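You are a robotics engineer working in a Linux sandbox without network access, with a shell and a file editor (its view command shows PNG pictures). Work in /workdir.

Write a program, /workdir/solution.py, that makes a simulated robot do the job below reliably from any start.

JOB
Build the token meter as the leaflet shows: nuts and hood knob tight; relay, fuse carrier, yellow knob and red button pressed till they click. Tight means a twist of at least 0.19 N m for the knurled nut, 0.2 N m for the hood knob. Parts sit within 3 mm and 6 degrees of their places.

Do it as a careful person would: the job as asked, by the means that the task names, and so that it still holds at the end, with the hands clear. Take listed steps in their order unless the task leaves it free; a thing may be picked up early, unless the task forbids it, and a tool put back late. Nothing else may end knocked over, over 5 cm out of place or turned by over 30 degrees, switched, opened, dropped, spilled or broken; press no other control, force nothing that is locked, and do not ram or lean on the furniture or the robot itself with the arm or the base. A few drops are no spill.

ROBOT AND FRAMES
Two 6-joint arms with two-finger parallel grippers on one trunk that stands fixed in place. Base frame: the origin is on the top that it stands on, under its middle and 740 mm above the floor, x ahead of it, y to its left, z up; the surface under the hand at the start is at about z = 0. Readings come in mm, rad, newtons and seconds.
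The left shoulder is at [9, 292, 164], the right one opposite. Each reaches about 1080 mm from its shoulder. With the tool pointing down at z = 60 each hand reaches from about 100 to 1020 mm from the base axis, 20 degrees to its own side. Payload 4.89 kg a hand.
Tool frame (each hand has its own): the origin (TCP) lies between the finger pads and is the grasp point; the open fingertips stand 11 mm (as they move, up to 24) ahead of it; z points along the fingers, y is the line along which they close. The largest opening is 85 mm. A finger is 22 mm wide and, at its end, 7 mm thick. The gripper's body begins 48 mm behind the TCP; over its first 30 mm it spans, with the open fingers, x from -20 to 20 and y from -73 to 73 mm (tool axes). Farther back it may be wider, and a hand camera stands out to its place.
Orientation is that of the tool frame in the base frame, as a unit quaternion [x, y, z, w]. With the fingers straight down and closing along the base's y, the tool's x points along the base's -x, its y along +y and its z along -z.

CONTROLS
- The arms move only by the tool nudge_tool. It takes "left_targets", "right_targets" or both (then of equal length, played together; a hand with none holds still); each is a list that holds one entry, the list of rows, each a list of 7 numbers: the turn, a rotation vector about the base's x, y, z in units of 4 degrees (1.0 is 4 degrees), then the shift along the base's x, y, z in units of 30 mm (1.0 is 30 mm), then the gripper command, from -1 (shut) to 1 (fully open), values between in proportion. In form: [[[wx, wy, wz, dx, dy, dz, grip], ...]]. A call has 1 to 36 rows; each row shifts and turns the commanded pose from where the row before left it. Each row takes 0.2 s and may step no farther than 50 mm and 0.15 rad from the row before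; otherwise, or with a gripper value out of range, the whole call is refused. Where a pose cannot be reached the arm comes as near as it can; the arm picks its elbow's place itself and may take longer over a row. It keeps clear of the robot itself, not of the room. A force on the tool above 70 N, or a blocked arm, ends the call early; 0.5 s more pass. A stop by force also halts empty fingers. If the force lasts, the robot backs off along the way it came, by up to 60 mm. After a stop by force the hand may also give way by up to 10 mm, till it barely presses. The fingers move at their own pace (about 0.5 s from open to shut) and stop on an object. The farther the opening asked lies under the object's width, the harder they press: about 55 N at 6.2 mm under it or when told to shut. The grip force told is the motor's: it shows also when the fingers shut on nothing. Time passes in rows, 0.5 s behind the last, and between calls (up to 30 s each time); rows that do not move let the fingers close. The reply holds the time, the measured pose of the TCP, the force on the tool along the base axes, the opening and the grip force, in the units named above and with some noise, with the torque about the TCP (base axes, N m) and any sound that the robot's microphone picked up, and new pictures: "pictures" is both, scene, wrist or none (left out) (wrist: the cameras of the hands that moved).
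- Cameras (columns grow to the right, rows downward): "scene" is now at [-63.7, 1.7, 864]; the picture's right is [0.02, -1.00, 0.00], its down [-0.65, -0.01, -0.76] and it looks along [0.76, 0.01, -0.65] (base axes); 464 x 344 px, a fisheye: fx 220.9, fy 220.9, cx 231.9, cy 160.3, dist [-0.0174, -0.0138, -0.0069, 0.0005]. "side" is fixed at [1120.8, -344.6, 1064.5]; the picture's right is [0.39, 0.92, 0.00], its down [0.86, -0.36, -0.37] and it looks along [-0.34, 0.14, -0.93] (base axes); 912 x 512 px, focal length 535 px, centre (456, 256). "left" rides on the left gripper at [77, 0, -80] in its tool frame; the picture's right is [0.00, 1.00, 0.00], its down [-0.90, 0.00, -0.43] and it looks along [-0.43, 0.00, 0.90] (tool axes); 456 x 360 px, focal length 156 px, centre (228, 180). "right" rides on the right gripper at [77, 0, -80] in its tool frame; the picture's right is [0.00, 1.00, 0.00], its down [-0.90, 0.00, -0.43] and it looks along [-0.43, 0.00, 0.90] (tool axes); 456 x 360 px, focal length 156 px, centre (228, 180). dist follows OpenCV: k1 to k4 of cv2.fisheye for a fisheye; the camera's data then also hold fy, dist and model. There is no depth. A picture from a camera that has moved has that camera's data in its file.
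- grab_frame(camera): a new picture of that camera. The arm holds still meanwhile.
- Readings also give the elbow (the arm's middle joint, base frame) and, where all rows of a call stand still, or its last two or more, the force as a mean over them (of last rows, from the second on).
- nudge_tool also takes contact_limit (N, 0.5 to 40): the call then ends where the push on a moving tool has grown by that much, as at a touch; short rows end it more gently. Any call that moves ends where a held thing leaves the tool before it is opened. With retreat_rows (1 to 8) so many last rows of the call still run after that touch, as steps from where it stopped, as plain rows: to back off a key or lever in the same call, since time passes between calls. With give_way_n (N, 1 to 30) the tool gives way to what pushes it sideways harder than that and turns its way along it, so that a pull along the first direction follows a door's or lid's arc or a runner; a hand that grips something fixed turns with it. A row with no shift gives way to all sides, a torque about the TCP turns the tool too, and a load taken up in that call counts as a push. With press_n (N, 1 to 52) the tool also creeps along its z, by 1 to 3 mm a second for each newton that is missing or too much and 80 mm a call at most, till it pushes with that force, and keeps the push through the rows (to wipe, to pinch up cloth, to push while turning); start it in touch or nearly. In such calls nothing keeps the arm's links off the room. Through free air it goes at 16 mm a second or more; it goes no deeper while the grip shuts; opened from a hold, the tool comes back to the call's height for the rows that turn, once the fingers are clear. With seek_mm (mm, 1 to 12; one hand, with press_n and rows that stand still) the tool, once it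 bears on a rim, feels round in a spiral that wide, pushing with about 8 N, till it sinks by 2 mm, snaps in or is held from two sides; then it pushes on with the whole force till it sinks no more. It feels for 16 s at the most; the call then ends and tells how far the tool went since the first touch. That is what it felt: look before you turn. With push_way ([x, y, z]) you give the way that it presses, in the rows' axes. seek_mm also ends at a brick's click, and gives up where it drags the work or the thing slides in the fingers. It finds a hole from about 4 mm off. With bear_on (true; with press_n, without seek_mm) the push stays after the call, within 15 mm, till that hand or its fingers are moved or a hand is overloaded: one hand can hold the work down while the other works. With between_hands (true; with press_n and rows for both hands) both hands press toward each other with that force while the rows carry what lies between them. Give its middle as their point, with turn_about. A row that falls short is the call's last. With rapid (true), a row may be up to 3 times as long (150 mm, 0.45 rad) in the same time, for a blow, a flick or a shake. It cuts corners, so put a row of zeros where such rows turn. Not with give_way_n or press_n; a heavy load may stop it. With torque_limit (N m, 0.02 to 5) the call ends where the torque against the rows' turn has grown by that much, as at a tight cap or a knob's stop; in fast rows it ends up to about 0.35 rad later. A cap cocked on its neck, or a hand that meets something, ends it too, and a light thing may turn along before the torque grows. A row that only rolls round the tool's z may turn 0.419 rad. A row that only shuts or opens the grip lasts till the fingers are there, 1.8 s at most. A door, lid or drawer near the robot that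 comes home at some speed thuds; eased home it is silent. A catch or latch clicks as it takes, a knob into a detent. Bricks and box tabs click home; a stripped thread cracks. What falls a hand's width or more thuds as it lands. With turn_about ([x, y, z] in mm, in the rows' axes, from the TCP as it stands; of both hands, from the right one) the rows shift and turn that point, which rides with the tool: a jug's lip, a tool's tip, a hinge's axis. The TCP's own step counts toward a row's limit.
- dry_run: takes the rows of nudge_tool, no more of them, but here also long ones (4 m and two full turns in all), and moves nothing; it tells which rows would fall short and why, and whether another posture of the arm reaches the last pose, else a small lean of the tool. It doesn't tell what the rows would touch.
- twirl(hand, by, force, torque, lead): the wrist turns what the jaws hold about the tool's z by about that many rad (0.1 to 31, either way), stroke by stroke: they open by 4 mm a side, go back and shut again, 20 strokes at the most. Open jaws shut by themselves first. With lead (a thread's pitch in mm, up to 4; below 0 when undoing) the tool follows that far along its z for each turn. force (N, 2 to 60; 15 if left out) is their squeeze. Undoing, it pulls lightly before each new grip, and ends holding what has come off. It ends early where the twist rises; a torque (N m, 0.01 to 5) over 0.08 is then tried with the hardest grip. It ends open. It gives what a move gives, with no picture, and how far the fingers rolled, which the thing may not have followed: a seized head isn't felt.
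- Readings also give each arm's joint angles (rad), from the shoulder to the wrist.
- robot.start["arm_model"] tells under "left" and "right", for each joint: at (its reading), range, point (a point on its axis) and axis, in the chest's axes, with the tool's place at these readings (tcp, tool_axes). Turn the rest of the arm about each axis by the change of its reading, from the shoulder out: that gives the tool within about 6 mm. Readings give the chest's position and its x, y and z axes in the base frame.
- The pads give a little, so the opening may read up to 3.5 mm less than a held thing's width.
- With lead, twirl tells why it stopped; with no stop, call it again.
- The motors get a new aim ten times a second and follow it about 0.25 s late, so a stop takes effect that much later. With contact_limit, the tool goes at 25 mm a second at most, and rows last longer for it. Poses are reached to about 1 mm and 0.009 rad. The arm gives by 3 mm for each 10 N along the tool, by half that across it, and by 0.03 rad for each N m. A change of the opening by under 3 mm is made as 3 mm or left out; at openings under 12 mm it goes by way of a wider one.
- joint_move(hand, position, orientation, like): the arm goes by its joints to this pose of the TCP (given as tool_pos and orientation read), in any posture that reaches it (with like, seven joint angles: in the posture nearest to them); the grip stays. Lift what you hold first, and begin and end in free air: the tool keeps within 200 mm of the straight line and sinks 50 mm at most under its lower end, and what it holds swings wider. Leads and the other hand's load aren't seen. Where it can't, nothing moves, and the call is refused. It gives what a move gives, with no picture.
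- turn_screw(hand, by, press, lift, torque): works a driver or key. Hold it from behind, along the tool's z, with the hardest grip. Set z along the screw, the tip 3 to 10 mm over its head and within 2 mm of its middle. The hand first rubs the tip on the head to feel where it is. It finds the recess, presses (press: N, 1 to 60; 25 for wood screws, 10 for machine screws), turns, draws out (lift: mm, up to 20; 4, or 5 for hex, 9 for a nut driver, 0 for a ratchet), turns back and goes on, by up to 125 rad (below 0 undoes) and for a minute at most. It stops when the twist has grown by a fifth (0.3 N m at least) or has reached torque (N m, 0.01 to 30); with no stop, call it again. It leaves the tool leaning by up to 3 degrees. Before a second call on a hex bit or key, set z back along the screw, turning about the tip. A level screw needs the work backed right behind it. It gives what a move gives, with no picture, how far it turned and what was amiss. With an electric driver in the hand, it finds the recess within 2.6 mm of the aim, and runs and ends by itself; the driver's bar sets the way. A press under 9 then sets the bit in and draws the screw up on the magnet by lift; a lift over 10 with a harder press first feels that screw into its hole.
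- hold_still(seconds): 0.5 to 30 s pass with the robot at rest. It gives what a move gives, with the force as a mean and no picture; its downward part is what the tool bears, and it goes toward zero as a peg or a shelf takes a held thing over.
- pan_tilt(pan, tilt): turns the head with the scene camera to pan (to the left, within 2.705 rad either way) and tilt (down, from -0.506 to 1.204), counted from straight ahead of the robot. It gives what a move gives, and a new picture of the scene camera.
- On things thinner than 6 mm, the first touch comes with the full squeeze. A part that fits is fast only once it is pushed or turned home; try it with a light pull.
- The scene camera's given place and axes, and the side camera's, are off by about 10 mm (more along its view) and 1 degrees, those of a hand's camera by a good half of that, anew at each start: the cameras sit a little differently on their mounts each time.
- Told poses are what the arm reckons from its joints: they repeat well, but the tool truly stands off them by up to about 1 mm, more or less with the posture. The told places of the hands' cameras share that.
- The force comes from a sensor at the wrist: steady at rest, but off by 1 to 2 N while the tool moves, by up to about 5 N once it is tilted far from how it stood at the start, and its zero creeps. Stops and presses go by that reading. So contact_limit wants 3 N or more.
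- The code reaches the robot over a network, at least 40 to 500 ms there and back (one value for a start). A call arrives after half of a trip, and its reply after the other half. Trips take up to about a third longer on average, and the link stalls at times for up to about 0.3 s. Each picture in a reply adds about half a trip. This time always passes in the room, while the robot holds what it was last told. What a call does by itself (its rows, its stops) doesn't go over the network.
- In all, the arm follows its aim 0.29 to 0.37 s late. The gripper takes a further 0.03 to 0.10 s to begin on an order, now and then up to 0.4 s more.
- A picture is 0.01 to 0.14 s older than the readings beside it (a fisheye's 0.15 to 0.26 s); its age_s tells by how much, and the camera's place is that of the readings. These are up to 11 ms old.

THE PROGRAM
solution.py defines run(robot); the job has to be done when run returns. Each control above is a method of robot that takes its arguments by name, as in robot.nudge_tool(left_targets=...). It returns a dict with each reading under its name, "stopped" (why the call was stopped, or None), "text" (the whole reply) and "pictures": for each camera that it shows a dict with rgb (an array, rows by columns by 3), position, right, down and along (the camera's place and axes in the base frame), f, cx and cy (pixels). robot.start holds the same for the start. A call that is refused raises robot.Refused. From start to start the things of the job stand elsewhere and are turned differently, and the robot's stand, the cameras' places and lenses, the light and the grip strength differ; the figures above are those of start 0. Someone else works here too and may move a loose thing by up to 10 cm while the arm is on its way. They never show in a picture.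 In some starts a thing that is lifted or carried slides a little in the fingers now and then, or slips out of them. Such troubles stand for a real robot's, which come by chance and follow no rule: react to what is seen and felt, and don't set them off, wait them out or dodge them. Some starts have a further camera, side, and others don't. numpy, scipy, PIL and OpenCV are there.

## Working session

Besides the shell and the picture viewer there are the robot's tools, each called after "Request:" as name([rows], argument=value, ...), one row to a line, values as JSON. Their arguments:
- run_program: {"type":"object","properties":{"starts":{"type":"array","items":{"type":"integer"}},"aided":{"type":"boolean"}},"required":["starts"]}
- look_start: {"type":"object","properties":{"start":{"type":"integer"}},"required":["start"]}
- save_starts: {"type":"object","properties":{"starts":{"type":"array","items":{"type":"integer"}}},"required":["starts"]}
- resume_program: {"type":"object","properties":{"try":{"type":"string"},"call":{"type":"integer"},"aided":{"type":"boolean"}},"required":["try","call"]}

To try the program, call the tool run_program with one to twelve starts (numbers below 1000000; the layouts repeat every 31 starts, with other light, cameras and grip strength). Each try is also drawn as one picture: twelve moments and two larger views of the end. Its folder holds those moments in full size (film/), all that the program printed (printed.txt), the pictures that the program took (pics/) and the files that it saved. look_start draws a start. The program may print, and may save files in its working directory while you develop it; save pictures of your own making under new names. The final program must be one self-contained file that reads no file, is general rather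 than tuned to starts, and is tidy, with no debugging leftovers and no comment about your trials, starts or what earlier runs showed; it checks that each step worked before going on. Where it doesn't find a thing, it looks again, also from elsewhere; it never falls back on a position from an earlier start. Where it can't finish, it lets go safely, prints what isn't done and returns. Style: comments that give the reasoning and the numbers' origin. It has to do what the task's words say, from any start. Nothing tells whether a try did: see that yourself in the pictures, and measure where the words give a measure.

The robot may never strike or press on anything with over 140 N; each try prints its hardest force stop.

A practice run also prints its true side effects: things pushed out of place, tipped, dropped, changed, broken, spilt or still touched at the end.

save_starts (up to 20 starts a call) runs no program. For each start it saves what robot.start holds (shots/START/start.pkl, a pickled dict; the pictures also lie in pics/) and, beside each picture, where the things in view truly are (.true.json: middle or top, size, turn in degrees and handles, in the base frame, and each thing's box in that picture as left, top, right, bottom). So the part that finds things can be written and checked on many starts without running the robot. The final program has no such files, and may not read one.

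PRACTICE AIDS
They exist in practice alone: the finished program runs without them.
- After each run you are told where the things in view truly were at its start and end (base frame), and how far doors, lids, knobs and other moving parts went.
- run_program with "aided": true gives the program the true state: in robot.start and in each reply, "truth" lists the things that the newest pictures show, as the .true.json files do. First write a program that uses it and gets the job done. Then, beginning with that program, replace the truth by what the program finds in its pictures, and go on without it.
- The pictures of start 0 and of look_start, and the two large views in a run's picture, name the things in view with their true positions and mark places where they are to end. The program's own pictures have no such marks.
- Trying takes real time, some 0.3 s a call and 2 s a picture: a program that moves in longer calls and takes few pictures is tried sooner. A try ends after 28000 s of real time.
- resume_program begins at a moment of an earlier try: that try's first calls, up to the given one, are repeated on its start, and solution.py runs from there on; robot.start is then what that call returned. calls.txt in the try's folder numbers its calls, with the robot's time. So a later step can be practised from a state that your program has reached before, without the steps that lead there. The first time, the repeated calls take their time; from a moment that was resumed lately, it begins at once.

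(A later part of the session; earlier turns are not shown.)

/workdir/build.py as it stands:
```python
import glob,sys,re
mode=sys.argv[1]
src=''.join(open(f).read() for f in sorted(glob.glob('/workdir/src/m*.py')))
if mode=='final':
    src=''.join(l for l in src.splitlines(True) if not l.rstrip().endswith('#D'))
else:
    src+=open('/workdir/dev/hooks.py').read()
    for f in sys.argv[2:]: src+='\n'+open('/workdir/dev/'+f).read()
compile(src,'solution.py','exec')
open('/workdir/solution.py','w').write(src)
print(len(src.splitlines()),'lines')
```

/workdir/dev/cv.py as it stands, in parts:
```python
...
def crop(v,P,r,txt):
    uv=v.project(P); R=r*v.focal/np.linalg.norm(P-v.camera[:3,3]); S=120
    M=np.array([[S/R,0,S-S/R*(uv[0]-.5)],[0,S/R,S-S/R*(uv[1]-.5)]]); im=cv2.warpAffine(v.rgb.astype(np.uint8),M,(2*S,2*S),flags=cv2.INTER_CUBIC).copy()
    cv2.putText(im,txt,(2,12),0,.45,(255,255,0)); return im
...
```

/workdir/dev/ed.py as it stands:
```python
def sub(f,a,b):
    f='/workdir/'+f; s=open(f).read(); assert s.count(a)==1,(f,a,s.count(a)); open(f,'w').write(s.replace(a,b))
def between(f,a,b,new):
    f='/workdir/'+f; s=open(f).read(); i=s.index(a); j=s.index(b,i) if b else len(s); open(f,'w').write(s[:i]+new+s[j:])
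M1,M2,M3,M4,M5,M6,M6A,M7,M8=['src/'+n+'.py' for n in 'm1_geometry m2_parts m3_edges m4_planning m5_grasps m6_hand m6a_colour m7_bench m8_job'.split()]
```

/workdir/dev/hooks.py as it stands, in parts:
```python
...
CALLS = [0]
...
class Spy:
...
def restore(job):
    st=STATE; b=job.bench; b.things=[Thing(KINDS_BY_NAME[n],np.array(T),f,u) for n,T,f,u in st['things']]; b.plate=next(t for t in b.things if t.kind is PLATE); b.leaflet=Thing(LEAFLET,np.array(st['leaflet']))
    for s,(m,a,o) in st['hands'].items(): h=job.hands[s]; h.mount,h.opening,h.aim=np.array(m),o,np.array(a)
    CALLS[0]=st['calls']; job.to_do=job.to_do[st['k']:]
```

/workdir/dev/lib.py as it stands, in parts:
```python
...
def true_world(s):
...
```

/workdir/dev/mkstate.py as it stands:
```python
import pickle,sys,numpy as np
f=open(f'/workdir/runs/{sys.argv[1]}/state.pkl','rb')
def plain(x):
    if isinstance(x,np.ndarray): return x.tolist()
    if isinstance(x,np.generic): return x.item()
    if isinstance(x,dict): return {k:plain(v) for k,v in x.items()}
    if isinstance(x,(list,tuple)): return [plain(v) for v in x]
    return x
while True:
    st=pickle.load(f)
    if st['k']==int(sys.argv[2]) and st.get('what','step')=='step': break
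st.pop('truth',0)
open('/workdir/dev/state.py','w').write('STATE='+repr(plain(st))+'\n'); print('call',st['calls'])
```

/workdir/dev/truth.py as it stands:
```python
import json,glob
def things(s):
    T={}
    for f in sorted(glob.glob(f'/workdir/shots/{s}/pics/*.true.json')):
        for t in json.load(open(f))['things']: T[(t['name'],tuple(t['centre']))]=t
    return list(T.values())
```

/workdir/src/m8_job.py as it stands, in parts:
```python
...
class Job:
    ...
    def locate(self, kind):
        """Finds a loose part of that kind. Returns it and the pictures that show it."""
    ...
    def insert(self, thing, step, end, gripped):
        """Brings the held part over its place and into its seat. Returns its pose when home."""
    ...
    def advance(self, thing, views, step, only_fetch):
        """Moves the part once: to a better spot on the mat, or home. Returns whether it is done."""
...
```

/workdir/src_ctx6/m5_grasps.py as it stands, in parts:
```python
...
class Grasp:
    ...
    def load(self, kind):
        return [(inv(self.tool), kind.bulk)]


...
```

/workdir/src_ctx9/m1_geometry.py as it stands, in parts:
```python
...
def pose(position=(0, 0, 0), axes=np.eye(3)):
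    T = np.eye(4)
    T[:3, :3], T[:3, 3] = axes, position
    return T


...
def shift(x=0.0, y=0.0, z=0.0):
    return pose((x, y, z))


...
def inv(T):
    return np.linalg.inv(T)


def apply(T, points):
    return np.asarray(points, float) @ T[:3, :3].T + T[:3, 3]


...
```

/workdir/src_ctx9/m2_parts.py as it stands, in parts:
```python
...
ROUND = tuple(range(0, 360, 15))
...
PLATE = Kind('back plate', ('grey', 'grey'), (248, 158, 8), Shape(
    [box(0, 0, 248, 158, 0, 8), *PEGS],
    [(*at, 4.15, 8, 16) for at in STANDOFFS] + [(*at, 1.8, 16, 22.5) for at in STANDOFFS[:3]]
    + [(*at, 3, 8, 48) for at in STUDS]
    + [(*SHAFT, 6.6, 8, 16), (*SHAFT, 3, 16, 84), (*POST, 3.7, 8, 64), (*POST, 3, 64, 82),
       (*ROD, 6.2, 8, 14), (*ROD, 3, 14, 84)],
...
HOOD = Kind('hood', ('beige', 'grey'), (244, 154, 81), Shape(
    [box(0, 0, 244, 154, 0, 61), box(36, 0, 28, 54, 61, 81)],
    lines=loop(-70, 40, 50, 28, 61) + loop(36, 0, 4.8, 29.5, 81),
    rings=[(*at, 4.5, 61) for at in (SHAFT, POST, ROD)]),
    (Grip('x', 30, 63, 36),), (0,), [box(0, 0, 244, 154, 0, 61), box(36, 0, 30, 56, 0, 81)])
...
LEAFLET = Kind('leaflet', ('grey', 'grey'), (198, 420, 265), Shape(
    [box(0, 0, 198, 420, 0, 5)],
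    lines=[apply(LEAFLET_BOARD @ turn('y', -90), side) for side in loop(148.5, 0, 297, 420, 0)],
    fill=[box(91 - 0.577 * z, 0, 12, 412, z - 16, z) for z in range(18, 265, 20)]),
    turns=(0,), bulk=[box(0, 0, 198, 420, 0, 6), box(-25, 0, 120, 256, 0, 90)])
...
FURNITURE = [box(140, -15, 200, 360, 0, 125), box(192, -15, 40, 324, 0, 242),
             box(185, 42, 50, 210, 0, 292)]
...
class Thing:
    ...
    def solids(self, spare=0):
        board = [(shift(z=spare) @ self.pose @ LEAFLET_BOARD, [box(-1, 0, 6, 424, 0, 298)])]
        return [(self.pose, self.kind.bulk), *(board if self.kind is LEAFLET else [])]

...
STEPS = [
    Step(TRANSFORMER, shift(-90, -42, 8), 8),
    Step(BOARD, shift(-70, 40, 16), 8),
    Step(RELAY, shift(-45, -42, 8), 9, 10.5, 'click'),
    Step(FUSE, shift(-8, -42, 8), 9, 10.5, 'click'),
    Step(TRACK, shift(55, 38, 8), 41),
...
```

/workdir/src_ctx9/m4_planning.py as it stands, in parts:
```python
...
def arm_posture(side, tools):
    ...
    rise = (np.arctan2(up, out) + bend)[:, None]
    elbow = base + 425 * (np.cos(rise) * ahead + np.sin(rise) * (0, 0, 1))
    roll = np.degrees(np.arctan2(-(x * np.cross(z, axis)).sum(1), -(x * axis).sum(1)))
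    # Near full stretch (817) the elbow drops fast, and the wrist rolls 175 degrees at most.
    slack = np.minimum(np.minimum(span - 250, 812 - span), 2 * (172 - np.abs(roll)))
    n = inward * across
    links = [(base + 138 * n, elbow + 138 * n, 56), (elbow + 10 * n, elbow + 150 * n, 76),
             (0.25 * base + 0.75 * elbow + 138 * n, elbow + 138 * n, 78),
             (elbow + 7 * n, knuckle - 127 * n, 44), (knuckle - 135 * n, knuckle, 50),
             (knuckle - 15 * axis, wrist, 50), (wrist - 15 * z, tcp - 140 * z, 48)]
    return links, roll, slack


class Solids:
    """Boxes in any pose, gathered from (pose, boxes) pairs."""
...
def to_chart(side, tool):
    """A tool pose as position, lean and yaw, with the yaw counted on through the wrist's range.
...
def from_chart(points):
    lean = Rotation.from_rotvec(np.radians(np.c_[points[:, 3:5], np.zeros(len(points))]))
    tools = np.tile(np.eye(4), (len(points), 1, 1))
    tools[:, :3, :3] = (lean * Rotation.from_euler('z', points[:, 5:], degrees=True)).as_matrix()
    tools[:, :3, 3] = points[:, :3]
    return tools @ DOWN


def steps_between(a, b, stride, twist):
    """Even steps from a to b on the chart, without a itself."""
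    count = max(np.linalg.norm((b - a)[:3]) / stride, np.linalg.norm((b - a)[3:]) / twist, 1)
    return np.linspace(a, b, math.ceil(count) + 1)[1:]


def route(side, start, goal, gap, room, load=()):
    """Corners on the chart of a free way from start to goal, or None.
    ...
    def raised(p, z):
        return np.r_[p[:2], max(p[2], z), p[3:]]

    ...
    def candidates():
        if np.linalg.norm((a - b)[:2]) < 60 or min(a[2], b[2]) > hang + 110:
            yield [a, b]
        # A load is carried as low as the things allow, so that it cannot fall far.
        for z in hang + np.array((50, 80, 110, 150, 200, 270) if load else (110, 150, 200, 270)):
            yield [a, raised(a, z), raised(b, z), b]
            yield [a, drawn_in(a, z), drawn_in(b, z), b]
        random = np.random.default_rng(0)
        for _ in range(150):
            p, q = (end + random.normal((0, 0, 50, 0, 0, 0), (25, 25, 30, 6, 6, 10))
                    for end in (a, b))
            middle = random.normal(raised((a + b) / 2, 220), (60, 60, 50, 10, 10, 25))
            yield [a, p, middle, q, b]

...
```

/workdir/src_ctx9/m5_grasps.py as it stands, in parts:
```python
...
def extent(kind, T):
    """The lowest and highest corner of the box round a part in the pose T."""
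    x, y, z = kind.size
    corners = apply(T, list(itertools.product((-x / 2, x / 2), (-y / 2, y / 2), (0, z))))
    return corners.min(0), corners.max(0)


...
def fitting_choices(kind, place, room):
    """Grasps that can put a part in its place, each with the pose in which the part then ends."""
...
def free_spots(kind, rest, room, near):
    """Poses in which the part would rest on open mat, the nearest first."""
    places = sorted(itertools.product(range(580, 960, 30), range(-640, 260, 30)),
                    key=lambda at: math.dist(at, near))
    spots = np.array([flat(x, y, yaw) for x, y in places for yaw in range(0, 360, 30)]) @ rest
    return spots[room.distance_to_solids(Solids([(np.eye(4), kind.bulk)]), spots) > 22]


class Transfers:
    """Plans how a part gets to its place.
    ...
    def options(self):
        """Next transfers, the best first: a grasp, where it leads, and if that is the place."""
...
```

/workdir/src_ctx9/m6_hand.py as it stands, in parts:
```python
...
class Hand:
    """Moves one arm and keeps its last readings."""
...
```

```bash
cd /workdir && python3 dev/mkstate.py 023_start129 3 && cat > dev/leaf.py <<'E'
_send=Hand.send
def leaf_now(hand):
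    r=hand.robot.grab_frame(camera='scene')
    t=[t for t in r.get('truth',[]) if 'leaflet' in t['name']]
    print(CALLS[0],hand.tool[:3,3].round(),to_chart(hand.side,hand.tool)[3:].round(),hand.force,[(x['centre'],x['yaw'],x.get('tilt')) for x in t],flush=True)
def send(self,tools,pictures=None,**limit):
    if limit or len(tools)<5:
        r=_send(self,tools,pictures,**limit); keepr=self.reply; leaf_now(self); return r
    for k in range(0,len(tools),5):
        r=_send(self,tools[k:k+5],pictures if k+5>=len(tools) else None); leaf_now(self)
    return r
Hand.send=send
def run(robot):
    job=Job(Spy(robot)); restore(job); step=job.to_do[0]
    thing,views=job.locate(step.kind); job.advance(thing,views,step,False); job.locate(step.kind)
E
python3 build.py dev state.py leaf.py
```

```text
call 204
2159 lines
```

Request:
resume_program(try="023_start129", call=204, aided=true)

```text
start 129: the program ran to its end; ended at 719 s after 78 calls; force stops 0; side effects: none; picture: runs/024_start129/film.png
truly, at the start (base frame, mm): timer board middle [692.0, -493.0, 13.0], turned 67.0 degrees; transformer middle [875.0, -503.0, 16.0], turned 163.0 degrees; token track middle [786.0, -480.0, 12.0], turned 101.0 degrees; gauge rail middle [924.0, -87.0, 6.0], turned -162.0 degrees; round magnet middle [923.0, -460.0, 9.0], turned -178.0 degrees; track cover middle [943.0, -297.0, 9.0], turned -11.0 degrees; cash cup middle [877.0, -616.0, 20.0], turned 129.0 degrees; meter hood middle [726.0, 26.0, 41.0], turned -101.0 degrees; relay middle [951.0, -505.0, 10.0], turned 80.0 degrees; fuse carrier middle [636.0, -314.0, 6.0], turned 33.0 degrees; knurled nut middle [640.0, -240.0, 8.0], turned 119.0 degrees; knurled nut middle [917.0, 14.0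, 8.0], turned -44.0 degrees; hood knob middle [861.0, 43.0, 9.0], turned -147.0 degrees; minutes knob middle [670.0, -599.0, 9.0], turned -118.0 degrees; return button middle [969.0, -138.0, 9.0], turned -113.0 degrees; meter leaflet middle [490.0, -274.0, 133.0], turned 94.0 degrees
truly, at the end (base frame, mm): timer board middle [745.0, -320.0, 29.0], turned 90.0 degrees; transformer middle [827.0, -339.0, 24.0], turned -90.0 degrees; token track middle [786.0, -480.0, 12.0], turned 101.0 degrees; gauge rail middle [924.0, -87.0, 6.0], turned -162.0 degrees; round magnet middle [923.0, -460.0, 9.0], turned -178.0 degrees; track cover middle [943.0, -297.0, 9.0], turned -11.0 degrees; cash cup middle [800.0, -587.0, 20.0], turned 129.0 degrees; meter hood middle [726.0, 26.0, 41.0], turned -101.0 degrees; relay middle [827.0, -295.0, 24.0], turned 90.0 degrees; fuse carrier middle [640.0, -373.0, 6.0], turned -60.0 degrees; knurled nut middle [640.0, -240.0, 8.0], turned 119.0 degrees; knurled nut middle [917.0, 14.0, 8.0], turned -44.0 degrees; hood knob middle [861.0, 43.0, 9.0], turned -147.0 degrees; minutes knob middle [670.0, -599.0, 9.0], turned -118.0 degrees; return button middle [969.0, -138.0, 9.0], turned -113.0 degrees; meter leaflet middle [492.0, -249.0, 133.0], turned 93.0 degrees
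0.0, -274.0, 133.0], 94.0, 0)]
230 [ 634. -315.   66.] [   0.    0. -147.] [-0.5  1.7 -0.6] [([490.0, -274.0, 133.0], 94.0, 0)]
232 [ 635. -315.   66.] [  -0.   -0. -146.] [-0.6  1.  -0.1] [([490.0, -274.0, 133.0], 94.0, 0)]
234 [ 635. -314.   66.] [  -0.   -0. -146.] [-0.7  1.3  0. ] [([490.0, -274.0, 133.0], 94.0, 0)]
236 [ 636. -314.   26.] [  -0.   -0. -146.] [-0.4  1.6  0.5] [([490.0, -274.0, 133.0], 94.0, 0)]
238 [ 636. -314.   26.] [  -0.   -0. -146.] [-0.4  2.1  0.8] [([490.0, -274.0, 133.0], 94.0, 0)]
240 [ 635. -314.   66.] [  -0.   -0. -146.] [-0.8  1.5 -0.3] [([490.0, -274.0, 133.0], 94.0, 0)]
242 [ 635. -318.   75.] [  -0.   -0. -129.] [-0.7  1.5 -0.4] [([490.0, -274.0, 133.0], 94.0, 0)]
244 [ 636. -325.   76.] [  0.  -0. -99.] [-0.7  2.1 -0.1] [([490.0, -274.0, 133.0], 94.0, 0)]
246 [ 636. -331.   75.] [ -0.  -0. -69.] [-0.5  1.3 -0.1] [([490.0, -274.0, 133.0], 94.0, 0)]
248 [ 637. -337.   76.] [ -0.  -0. -40.] [ 0.2  1.8 -0.1] [([490.0, -274.0, 133.0], 94.0, 0)]
250 [ 637. -344.   75.] [  0.  -0. -11.] [-0.7  1.9  0. ] [([490.0, -274.0, 133.0], 94.0, 0)]
252 [ 638. -350.   76.] [-0. -0. 19.] [-0.5  1.9 -0.1] [([490.0, -274.0, 133.0], 94.0, 0)]
254 [ 638. -357.   75.] [ 0. -0. 49.] [-0.9  1.7 -0.3] [([490.0, -274.0, 133.0], 94.0, 0)]
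256 [ 639. -363.   75.] [ 0. -0. 78.] [-0.6  1.8  0.1] [([490.0, -274.0, 133.0], 94.0, 0)]
258 [ 639. -370.   76.] [  0.  -0. 108.] [-0.6  2.  -0.7] [([490.0, -274.0, 133.0], 94.0, 0)]
260 [ 640. -373.   47.] [  0.  -0. 120.] [-0.4  1.6  0.4] [([490.0, -274.0, 133.0], 94.0, 0)]
262 [ 640. -373.   47.] [  0.  -0. 120.] [-0.4  1.7  0.5] [([490.0, -274.0, 133.0], 94.0, 0)]
264 [ 640. -373.   27.] [  0.  -0. 120.] [-0.3  1.7  0.8] []
266 [ 640. -373.   27.] [  0.  -0. 120.] [-0.3  1.6  0.1] []
268 [ 640. -372.   51.] [  0.  -0. 120.] [-0.1  1.5  0. ] [([492.0, -249.0, 133.0], 93.0, 0)]
270 [ 640. -372.   76.] [  0.  -0. 120.] [-0.8  1.5  0. ] [([492.0, -249.0, 133.0], 93.0, 0)]
272 [ 639. -372.   95.] [  0.  -0. 120.] [-0.1  1.9 -0.6] [([492.0, -249.0, 133.0], 93.0, 0)]
274 [ 649. -369.  116.] [ 0. -0. 90.] [-0.1  1.4 -0.1] [([492.0, -249.0, 133.0], 93.0, 0)]
276 [ 659. -366.  137.] [-0. -0. 60.] [-0.7  1.2 -0.1] [([492.0, -249.0, 133.0], 93.0, 0)]
278 [ 669. -362.  158.] [-0. -0. 30.] [-0.7  1.7 -0.9] [([492.0, -249.0, 133.0], 93.0, 0)]
280 [ 678. -359.  179.] [-0. -0. -0.] [-0.9  1.3 -0.4] [([492.0, -249.0, 133.0], 93.0, 0)]
282 [ 678. -359.  179.] [-0. -0. -0.] [-1.   1.4 -0.6] [([492.0, -249.0, 133.0], 93.0, 0)]
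```

```bash
cd /workdir && ls runs/024_start129/pics | sed -n '20,45p' | tr '\n' ' '; ls runs/024_start129/film; python3 - <<'E'
from PIL import Image
import glob
fs=sorted(glob.glob('/workdir/runs/024_start129/pics/*scene*.png')); print(len(fs),fs[-14:])
sel=fs[-11:-7]
ims=[Image.open(f).crop((180,120,400,330)).resize((660,630),Image.LANCZOS) for f in sel]
m=Image.new('RGB',(1320,1260))
for k,i in enumerate(ims): m.paste(i,(660*(k%2),630*(k//2)))
m.save('/workdir/pics/m.png')
E
```

```text
258_scene.png 260_scene.json 260_scene.png 261_right.json 261_right.png 262_scene.json 262_scene.png 264_scene.json 264_scene.png 265_right.json 265_right.png 266_scene.json 266_scene.png 268_scene.json 268_scene.png 270_scene.json 270_scene.png 272_scene.json 272_scene.png 274_scene.json 274_scene.png 275_right.json 275_right.png 276_scene.json 276_scene.png 278_scene.json 00_0s.png
01_133s.png
02_211s.png
03_467s.png
04_659s.png
05_669s.png
06_682s.png
07_690s.png
08_700s.png
09_713s.png
10_716s.png
11_719s.png
39 ['/workdir/runs/024_start129/pics/294_scene.png', '/workdir/runs/024_start129/pics/296_scene.png', '/workdir/runs/024_start129/pics/298_scene.png', '/workdir/runs/024_start129/pics/300_scene.png', '/workdir/runs/024_start129/pics/302_scene.png', '/workdir/runs/024_start129/pics/304_scene.png', '/workdir/runs/024_start129/pics/306_scene.png', '/workdir/runs/024_start129/pics/308_scene.png', '/workdir/runs/024_start129/pics/310_scene.png', '/workdir/runs/024_start129/pics/312_scene.png', '/workdir/runs/024_start129/pics/314_scene.png', '/workdir/runs/024_start129/pics/316_scene.png', '/workdir/runs/024_start129/pics/318_scene.png', '/workdir/runs/024_start129/pics/320_scene.png']
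```

View /workdir/pics/m.png

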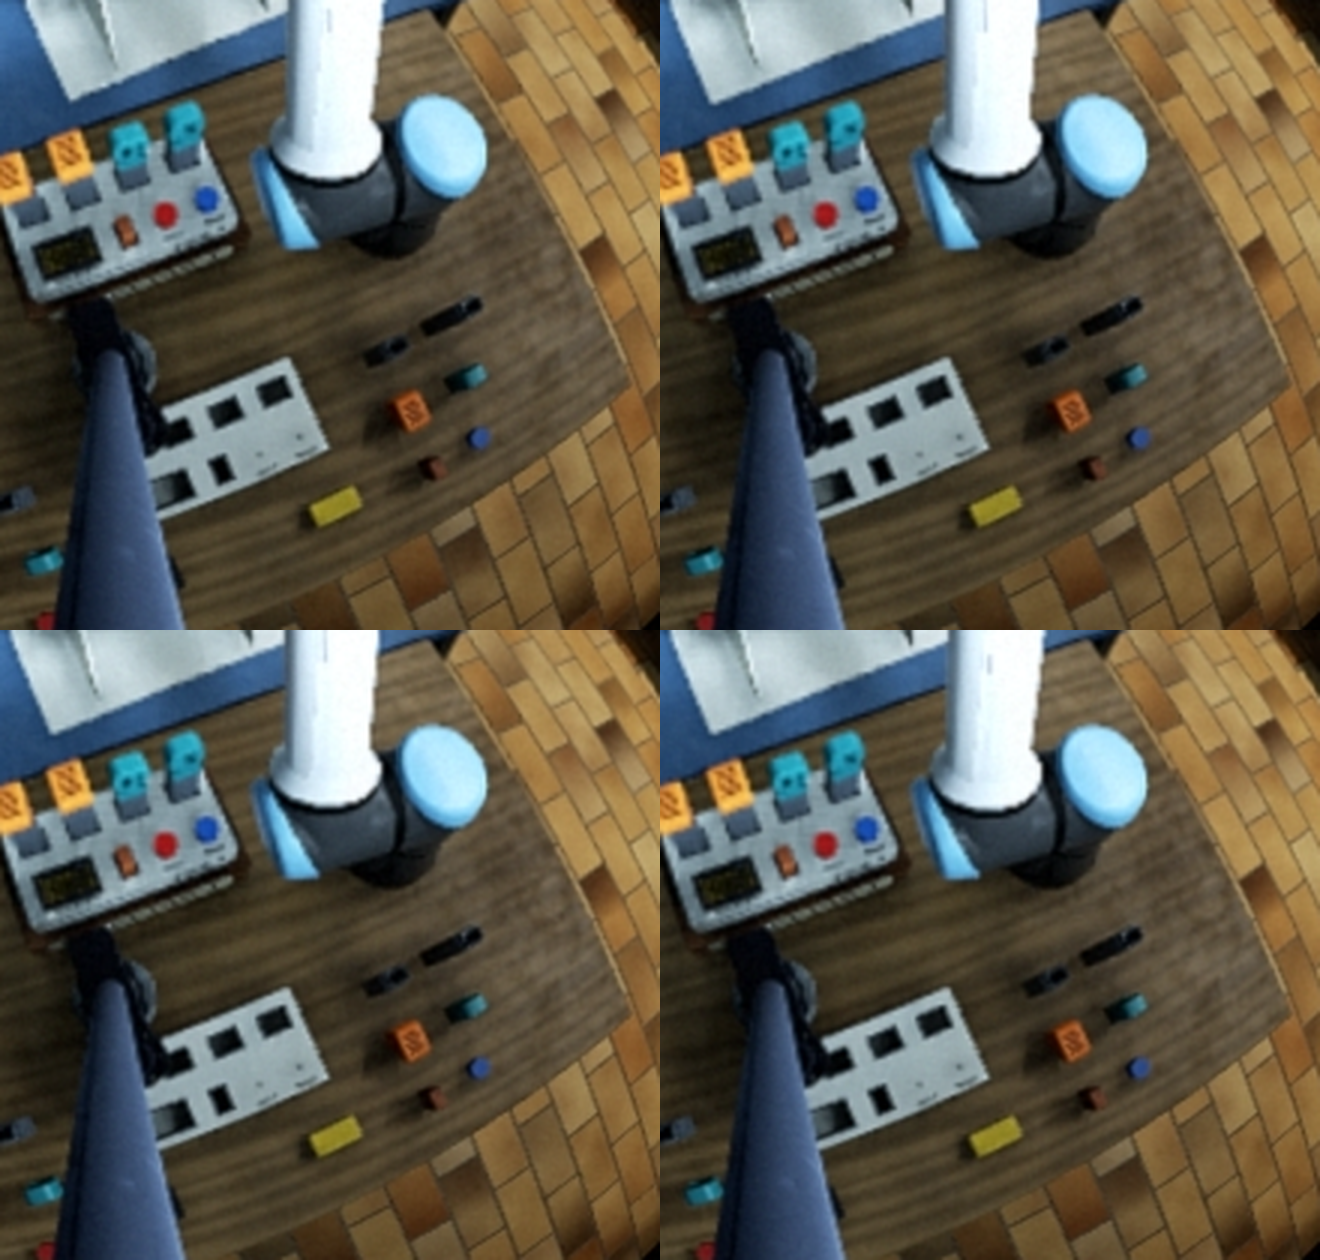

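```bash
cd /workdir && python3 - <<'E'
from PIL import Image
import glob
fs=sorted(glob.glob('/workdir/runs/024_start129/pics/*scene*.png'))
sel=[fs[-11],fs[-10]]
ims=[Image.open(f).crop((170,0,370,150)).resize((680,510),Image.LANCZOS) for f in sel]+[Image.open('/workdir/runs/024_start129/film/'+f).resize((680,510)) for f in ('07_690s.png','08_700s.png')]
m=Image.new('RGB',(1360,1020))
for k,i in enumerate(ims): m.paste(i,(680*(k%2),510*(k//2)))
m.save('/workdir/pics/m.png')
E
grep "^\[26[0-8]\]" runs/024_start129/log.txt | cut -c1-200
```

```text
[261]     nudge r 2  t 700.0 [639.8, -372.7, 47.3] F [-0.4, 1.7, 0.5] gap 24.0 64.2  
[263]     nudge r 16 {'contact_limit': 4} t 703.7 [639.6, -372.9, 26.7] F [-0.3, 1.7, 0.8] gap 24.0 64.6 the force on the tool changed by as much as was asked 
[264] set down 0.28
[265]     nudge r 2  t 705.1 [639.5, -372.9, 26.6] F [-0.3, 1.6, 0.1] gap 31.7 0.0  
[267]     nudge r 5  t 707.0 [639.8, -372.5, 50.9] F [-0.1, 1.5, 0.0] gap 31.7 0.1  
```

View /workdir/pics/m.png

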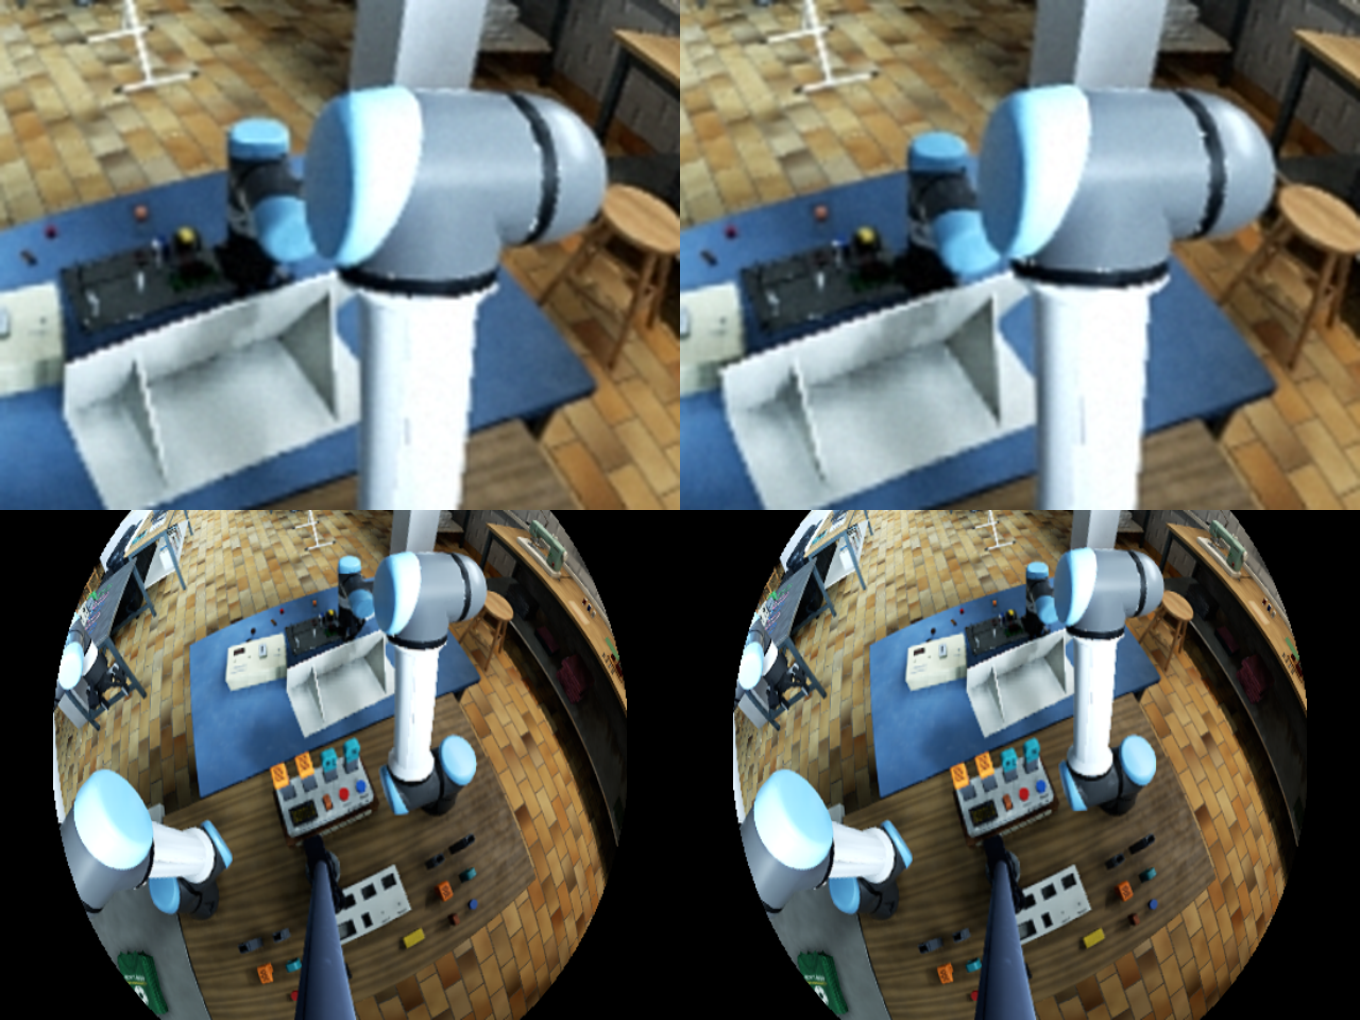

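```bash
cd /workdir && ls runs/024_start129/pics | grep right.png | tail -8; python3 - <<'E'
import pickle,numpy as np,glob
from scipy.spatial.transform import Rotation as R
st=pickle.load(open(sorted(glob.glob('/workdir/shots/*/start.pkl'))[0],'rb'))
m=st['arm_model']['right']; print(m)
E
grep -A16 "^\[263\]" runs/024_start129/text.txt | grep right_
```

```text
242_right.png
247_right.png
261_right.png
265_right.png
275_right.png
319_right.png
{'at': [-0.28571, 0.06161, 0.0, 1.69402, 1.75563, 1.57045, -0.28571], 'range': [[-2.96706, 2.96706], [-1.65806, 1.95477], [0.0, 0.0], [0.03491, 2.86234], [-1.15192, 4.76475], [-2.96706, 2.96706], [-3.05433, 3.05433]], 'point': [[60.0, -420.0, 0.0], [98.9, -287.6, 0.0], [98.9, -287.6, 0.0], [87.0, -420.6, 424.2], [456.8, -529.2, 352.2], [492.5, -407.4, 352.2], [588.5, -435.5, 252.2]], 'axis': [[0.0, 0.0, 1.0], [0.2818, 0.9595, 0.0], [0.0, 0.0, 0.0], [0.2818, 0.9595, 0.0], [-0.2818, -0.9595, 0.0], [-0.9595, 0.2818, -0.0001], [0.0002, 0.0002, -1.0]], 'slides': [False, False, False, False, False, False, False], 'tcp': [588.5, -435.5, 110.2], 'tool_axes': [[-1.0, -0.0001, -0.0002], [-0.0001, 1.0, 0.0002], [0.0002, 0.0002, -1.0]]}
right_tool_pos: [639.6, -372.9, 26.7]
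right_orientation: [0.865, -0.502, 0.001, -0.004]
right_ft_force: [-0.3, 1.7, 0.8]
right_moment: [-0.26, -0.06, 0.02]
right_finger_gap: 24.0
right_grip_force: 64.6
right_joint angles: [-0.154, 0.457, 0.0, 1.899, 2.36, 1.566, -2.241]
right_elbow: [245.9, -441.9, 545.0]
```

```bash
cd /workdir && cat dev/t2.py; export OMP_NUM_THREADS=1 OPENBLAS_NUM_THREADS=1; cd dev; (timeout 500 python3 t2.py 0 16 > /tmp/t2a_old.txt 2>&1 & timeout 500 python3 t2.py 16 31 > /tmp/t2b_old.txt 2>&1; wait); cat /tmp/t2?_old.txt | cut -c1-220 | head -8
```

```text
from lib import *
for s in range(int(sys.argv[1]),int(sys.argv[2])):
    W,plate,leaf=true_world(s); t0=time.time(); n=0; line=[]
    LF=Thing(LEAFLET,leaf).solids()+[(np.eye(4),FURNITURE)]
    for st in STEPS:
        th=[t for t in W if t.kind is st.kind and not t.fitted][0]
        if 'FLIP' in sys.argv and th.kind in (RELAY,FUSE): th.pose=flat(*th.pose[:2,3])@rests(th.kind)[1]
        fits=list(fitting_choices(st.kind,plate@st.place,Solids(LF)))
        room=Solids(LF+[(plate,PLATE.bulk)]+[(t.pose,t.kind.bulk) for t in W if t is not th])
        txt=''; p0=th.pose[:2,3]
        for k in range(5):
            try: g,end,fin=next(Transfers(th,fits,room).options())
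            except (StopIteration,IndexError) as e: txt+=' FAIL'; break
            r=route(g.side,shift(z=40)@th.pose@g.tool,shift(z=95 if fin else 20)@end@g.tool,g.width,room,[(inv(g.tool),st.kind.bulk)])
            txt+=f' {g.side[0]}{math.degrees(math.acos(min(1,-(th.pose@g.tool)[2,2]))):.0f}'+('' if r else 'NOROUTE')+('' if fin else f'>{end[0,3]:.0f},{end[1,3]:.0f}'); th.pose=end
            n+=1
            if fin: break
        th.pose=plate@st.place; th.fitted=True
        if txt.count('>')>(2 if th.kind in (RELAY,FUSE) else 1) or 'FAIL' in txt or 'NOROUTE' in txt or th.kind is HOOD: line.append(f'{st.kind.name[-6:]}({p0[0]:.0f},{p0[1]:.0f}){txt}')
    print(s,n,round(time.time()-t0),' | '.join(line),flush=True)
0 23 4 hood(830,85) l0>760,80 r0
1 25 5 hood(700,128) l0>760,20 r0
2 27 7 hood(631,173) r0>640,80 r0
3 25 6 hood(717,186) r10
4 25 7 hood(831,240) l0>700,170 r0
5 24 5 hood(726,26) r0
6 25 5 hood(692,220) l0>760,80 r0
7 29 7 hood(720,125) l0>730,50 r0
```

```bash
cd /workdir
python3 - <<'E'
import sys; sys.path.insert(0,'dev')
from ed import *
sub(M4,"""             (elbow + 7 * n, knuckle - 127 * n, 44), (knuckle - 135 * n, knuckle, 50),
""","""             (elbow + 7 * n, knuckle - 127 * n, 54), (knuckle - 150 * n, knuckle, 58),
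""")
E
export OMP_NUM_THREADS=1 OPENBLAS_NUM_THREADS=1; cd dev; (timeout 500 python3 t2.py 0 16 > /tmp/t2a.txt 2>&1 & timeout 500 python3 t2.py 16 31 > /tmp/t2b.txt 2>&1; wait); cat /tmp/t2?_old.txt | cut -d' ' -f1,2,4- > /tmp/o; cat /tmp/t2a.txt /tmp/t2b.txt | cut -d' ' -f1,2,4- > /tmp/n; diff /tmp/o /tmp/n | cut -c1-220
```

```text
12c12
< 11 24 hood(661,172) r0
---
> 11 25  cover(938,-102) l45>940,-160 r15>910,-310 r0 | hood(661,172) r0
```

```bash
cd /workdir && cat dev/sl2.py | head -30; cd dev; python3 sl2.py 02 2>&1 | cut -c1-170 | tail -50
```

```text
import re,glob,numpy as np,sys
for f in sorted(glob.glob('/workdir/runs/0[2-9]*/log.txt')):
    run=f.split('/')[-2]
    if run[:3]<sys.argv[1]: continue
    L=open(f).read().splitlines(); plan=grip=last=None
    for i,l in enumerate(L):
        m=re.match(r'\[(\d+)\] plan (\D+?) (right|left) (\d+) \S+ (\w+) [^\[]*\[([^\]]*)\]',l)
        if m: plan=m
        m=re.match(r'\[(\d+)\]\s+nudge (\w) (\d+) (.*?)t ([\d.]+) \[([^\]]*)\].*gap ([\d.]+) ([\d.]+)',l)
        if m:
            if float(m[8])>30 and (not last or float(last[8])<30): grip=m
            last=m
        if 'TROUBLE the part slipped' in l:
            p=np.array(last[6].split(','),float); g=np.array(grip[6].split(','),float); res='?'
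            for k in L[i:]:
                m=re.match(r'\[(\d+)\] identify (\D+) (-?[\d.]+) \[([^\]]*)\] \[([^\]]*)\]',k)
                if m and float(m[3])>1.1: q=np.array(m[4].split(),float); res=f'went {np.hypot(*(q[:2]-p[:2])):4.0f} z{q[2]:.0f} up {m[5]}'; break
                if 'not found' in k: res='LOST'; break
            print(run[:3],run[-3:],f'{last[1]:>4} {plan[2][-9:]:>9} {last[2]} lean {plan[4]:>2} dt {float(last[5])-float(grip[5]):4.1f} rise {p[2]-g[2]:4.0f} carried {np.hypot(*(p-g)[:2]):4.0f}',res)
020 103  396 urled nut l lean  0 dt  3.1 rise   40 carried    0 ?
020 104   89     relay r lean 45 dt  5.4 rise   56 carried   24 ?
020 104  108     relay r lean 45 dt  4.4 rise   15 carried   46 ?
020 104  154     relay r lean  0 dt  4.8 rise   51 carried   63 ?
020 105   43 ansformer r lean  0 dt  7.7 rise   36 carried  111 ?
020 106   64 mer board r lean  0 dt  4.3 rise   80 carried   21 LOST
020 108  342 auge rail r lean  0 dt  2.6 rise   41 carried    0 LOST
020 108  848 auge rail r lean  0 dt  5.2 rise   57 carried  125 LOST
021 110  203 e carrier r lean 45 dt  6.3 rise   50 carried   40 went   83 z0 up 1. 0. 0.
021 110  320 e carrier r lean  0 dt  1.9 rise   27 carried    0 went    0 z-0 up 0. 0. 1.
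021 111  111 ansformer r lean  0 dt  6.6 rise  109 carried  128 went  141 z-1 up  0.  0. -1.
021 111 1061 urled nut l lean  5 dt  2.4 rise   40 carried    0 went   56 z-0 up  0.  0. -1.
021 113   28 ansformer r lean  0 dt  2.4 rise   40 carried    0 went   32 z-0 up 0. 0. 1.
021 113  532 auge rail r lean  1 dt  3.7 rise   80 carried    1 went   10 z-0 up 0. 0. 1.
021 113  715 urled nut r lean 20 dt  4.2 rise   51 carried   45 went   33 z3 up 0. 0. 1.
021 113  864  cash cup r lean  0 dt  2.1 rise   34 carried    0 went    1 z-0 up 0. 0. 1.
021 113 1013      hood l lean  0 dt  6.9 rise   52 carried   36 went   37 z-1 up 0. 0. 1.
021 114   29 ansformer r lean  0 dt  2.6 rise   39 carried    1 went    0 z-0 up 0. 0. 1.
021 114   52 ansformer r lean  0 dt  4.3 rise   50 carried   23 went   21 z-0 up 0. 0. 1.
021 114  382 e carrier r lean 45 dt  6.0 rise   35 carried    4 went   73 z0 up -1.  0.  0.
021 114  415 e carrier r lean  0 dt  5.6 rise   79 carried   61 went  104 z0 up -1.  0.  0.
021 114  505 e carrier r lean 45 dt  8.5 rise   55 carried   43 went   84 z0 up  0. -1.  0.
021 114  707 ken track r lean  0 dt  5.3 rise  110 carried   27 went   28 z-0 up 0. 0. 1.
022 118   63 llow knob r lean 45 dt  2.3 rise   34 carried    0 went   14 z0 up  0.  0. -1.
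023 120   38 ansformer r lean 15 dt  1.9 rise   31 carried    0 went    4 z-0 up 0. 0. 1.
023 120  501 urled nut l lean 25 dt  5.0 rise   51 carried  113 went   25 z-0 up 0. 0. 1.
023 123   31 ansformer r lean  0 dt  7.7 rise   49 carried  155 went  145 z0 up -1.  0.  0.
023 123  320 e carrier r lean 45 dt  5.7 rise   35 carried    1 went   38 z4 up -1.  0.  0.
023 124  271 auge rail r lean  0 dt  3.1 rise   40 carried    0 went   21 z-0 up 0. 0. 1.
023 129  715 hood knob r lean  0 dt  4.4 rise  109 carried   39 went  120 z0 up -1.  0.  0.
023 129  740 hood knob l lean 45 dt  5.1 rise   49 carried   17 LOST
023 130   47 ansformer r lean  0 dt  5.2 rise   51 carried  153 went   42 z0 up -1.  0.  0.
023 130  791 ed button l lean  0 dt  6.2 rise   71 carried  271 went  161 z-4 up 0. 0. 1.
023 130  872      hood l lean  0 dt  6.9 rise   50 carried   73 went   49 z-4 up 0. 0. 1.
```

```bash
cd /workdir && cat > dev/ex.py <<'E'
# exposure of carried parts to the far table edge (rough model), over the layouts
from lib import *
LIFT=float(sys.argv[3])
r=np.arange(1,600,2.)
def ploss(p,h,rnd):
    mean=(15+0.55*max(h,0))*(1.5 if rnd else 1); f=np.exp(-r/mean); f/=f.sum()
    return sum((f*np.arccos(np.clip(max(d,1)/r,0,1))/np.pi).sum() for d in (1027-p[0],))
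tot=[];N=0;H=[];fails=0
for s in range(int(sys.argv[1]),int(sys.argv[2])):
    W,plate,leaf=true_world(s); e=0
    LF=Thing(LEAFLET,leaf).solids()+[(np.eye(4),FURNITURE)]
    for st in STEPS:
        th=[t for t in W if t.kind is st.kind and not t.fitted][0]
        fits=list(fitting_choices(st.kind,plate@st.place,Solids(LF)))
        room=Solids(LF+[(plate,PLATE.bulk)]+[(t.pose,t.kind.bulk) for t in W if t is not th])
        for k in range(5):
            g,end,fin=next(Transfers(th,fits,room).options()); N+=1
            t0=th.pose@g.tool; held=inv(g.tool)
            c=route(g.side,shift(z=LIFT)@t0,shift(z=st.entry+12 if fin else 22)@end@g.tool,g.width,room,[(held,st.kind.bulk)])
            if c is None: c=route(g.side,shift(z=LIFT)@t0,shift(z=95 if fin else 22)@end@g.tool,g.width,room,[(held,st.kind.bulk)])
            if c is None: fails+=1
            else:
                tools=[shift(z=z)@t0 for z in np.arange(0,LIFT,5)]+[shift(z=LIFT)@t0]*4
                for a,b in zip(c,c[1:]): leg=list(from_chart(steps_between(a,b,25,6))); tools+=leg+leg[-1:]
                P=[(apply(T@held,(0,0,st.kind.size[2]/2)),extent(st.kind,T@held)[0][2]) for T in tools]
                if st.kind is not HOOD: e+=np.mean([ploss(p,h,st.kind.turns==ROUND) for p,h in P]); H.append(np.mean([h for p,h in P]))
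            th.pose=end
            if fin: break
        th.pose=plate@st.place; th.fitted=True
    tot.append(e)
print('exposure',np.mean(tot).round(3),'transfers',N/len(tot),'mean height',np.mean(H).round(),'noroute',fails)
E
export OMP_NUM_THREADS=1 OPENBLAS_NUM_THREADS=1; cd dev; (python3 ex.py 0 16 40 & python3 ex.py 16 31 40; wait)
```

```text
exposure 0.323 transfers 25.4 mean height 56.0 noroute 0
exposure 0.297 transfers 25.0625 mean height 55.0 noroute 0
```

```bash
cd /workdir && cp -r src /tmp/src_a && python3 - <<'E'
import sys; sys.path.insert(0,'dev')
from ed import *
sub(M4,"""        # A load is carried as low as the things allow, so that it cannot fall far.
        for z in hang + np.array((50, 80, 110, 150, 200, 270) if load else (110, 150, 200, 270)):
            yield [a, raised(a, z), raised(b, z), b]
""","""        # So that a load cannot fall far, it climbs on its way and no higher than the things ask.
        for z in hang + np.array((30, 50, 80, 110, 150, 200, 270)[0 if load else 3:]):
            for share in (0.6, 0.3, 0) if load else (0,):
                yield [a, raised(a + share * (b - a), z), raised(b, z), b]
""")
E
export OMP_NUM_THREADS=1 OPENBLAS_NUM_THREADS=1; cd dev; (python3 ex.py 0 16 20 & python3 ex.py 16 31 20; wait)
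cd ..; python3 - <<'E'
import sys; sys.path.insert(0,'dev')
from ed import *
sub(M5,'''    """Poses in which the part would rest on open mat, the nearest first."""
    places = sorted(itertools.product(range(580, 960, 30), range(-640, 260, 30)),
                    key=lambda at: math.dist(at, near))
''','''    """Poses in which the part would rest on open mat: nearby, but not by the table's far edge."""
    places = sorted(itertools.product(range(580, 960, 30), range(-640, 260, 30)),
                    key=lambda at: math.dist(at, near) + 1.5 * max(at[0] - 820, 0))
''')
E
cd dev; (python3 ex.py 0 16 20 & python3 ex.py 16 31 20; wait)
```

```text
exposure 0.213 transfers 25.4 mean height 49.0 noroute 0
exposure 0.189 transfers 25.0625 mean height 48.0 noroute 0
exposure 0.199 transfers 25.4 mean height 52.0 noroute 0
exposure 0.169 transfers 25.0625 mean height 50.0 noroute 0
```

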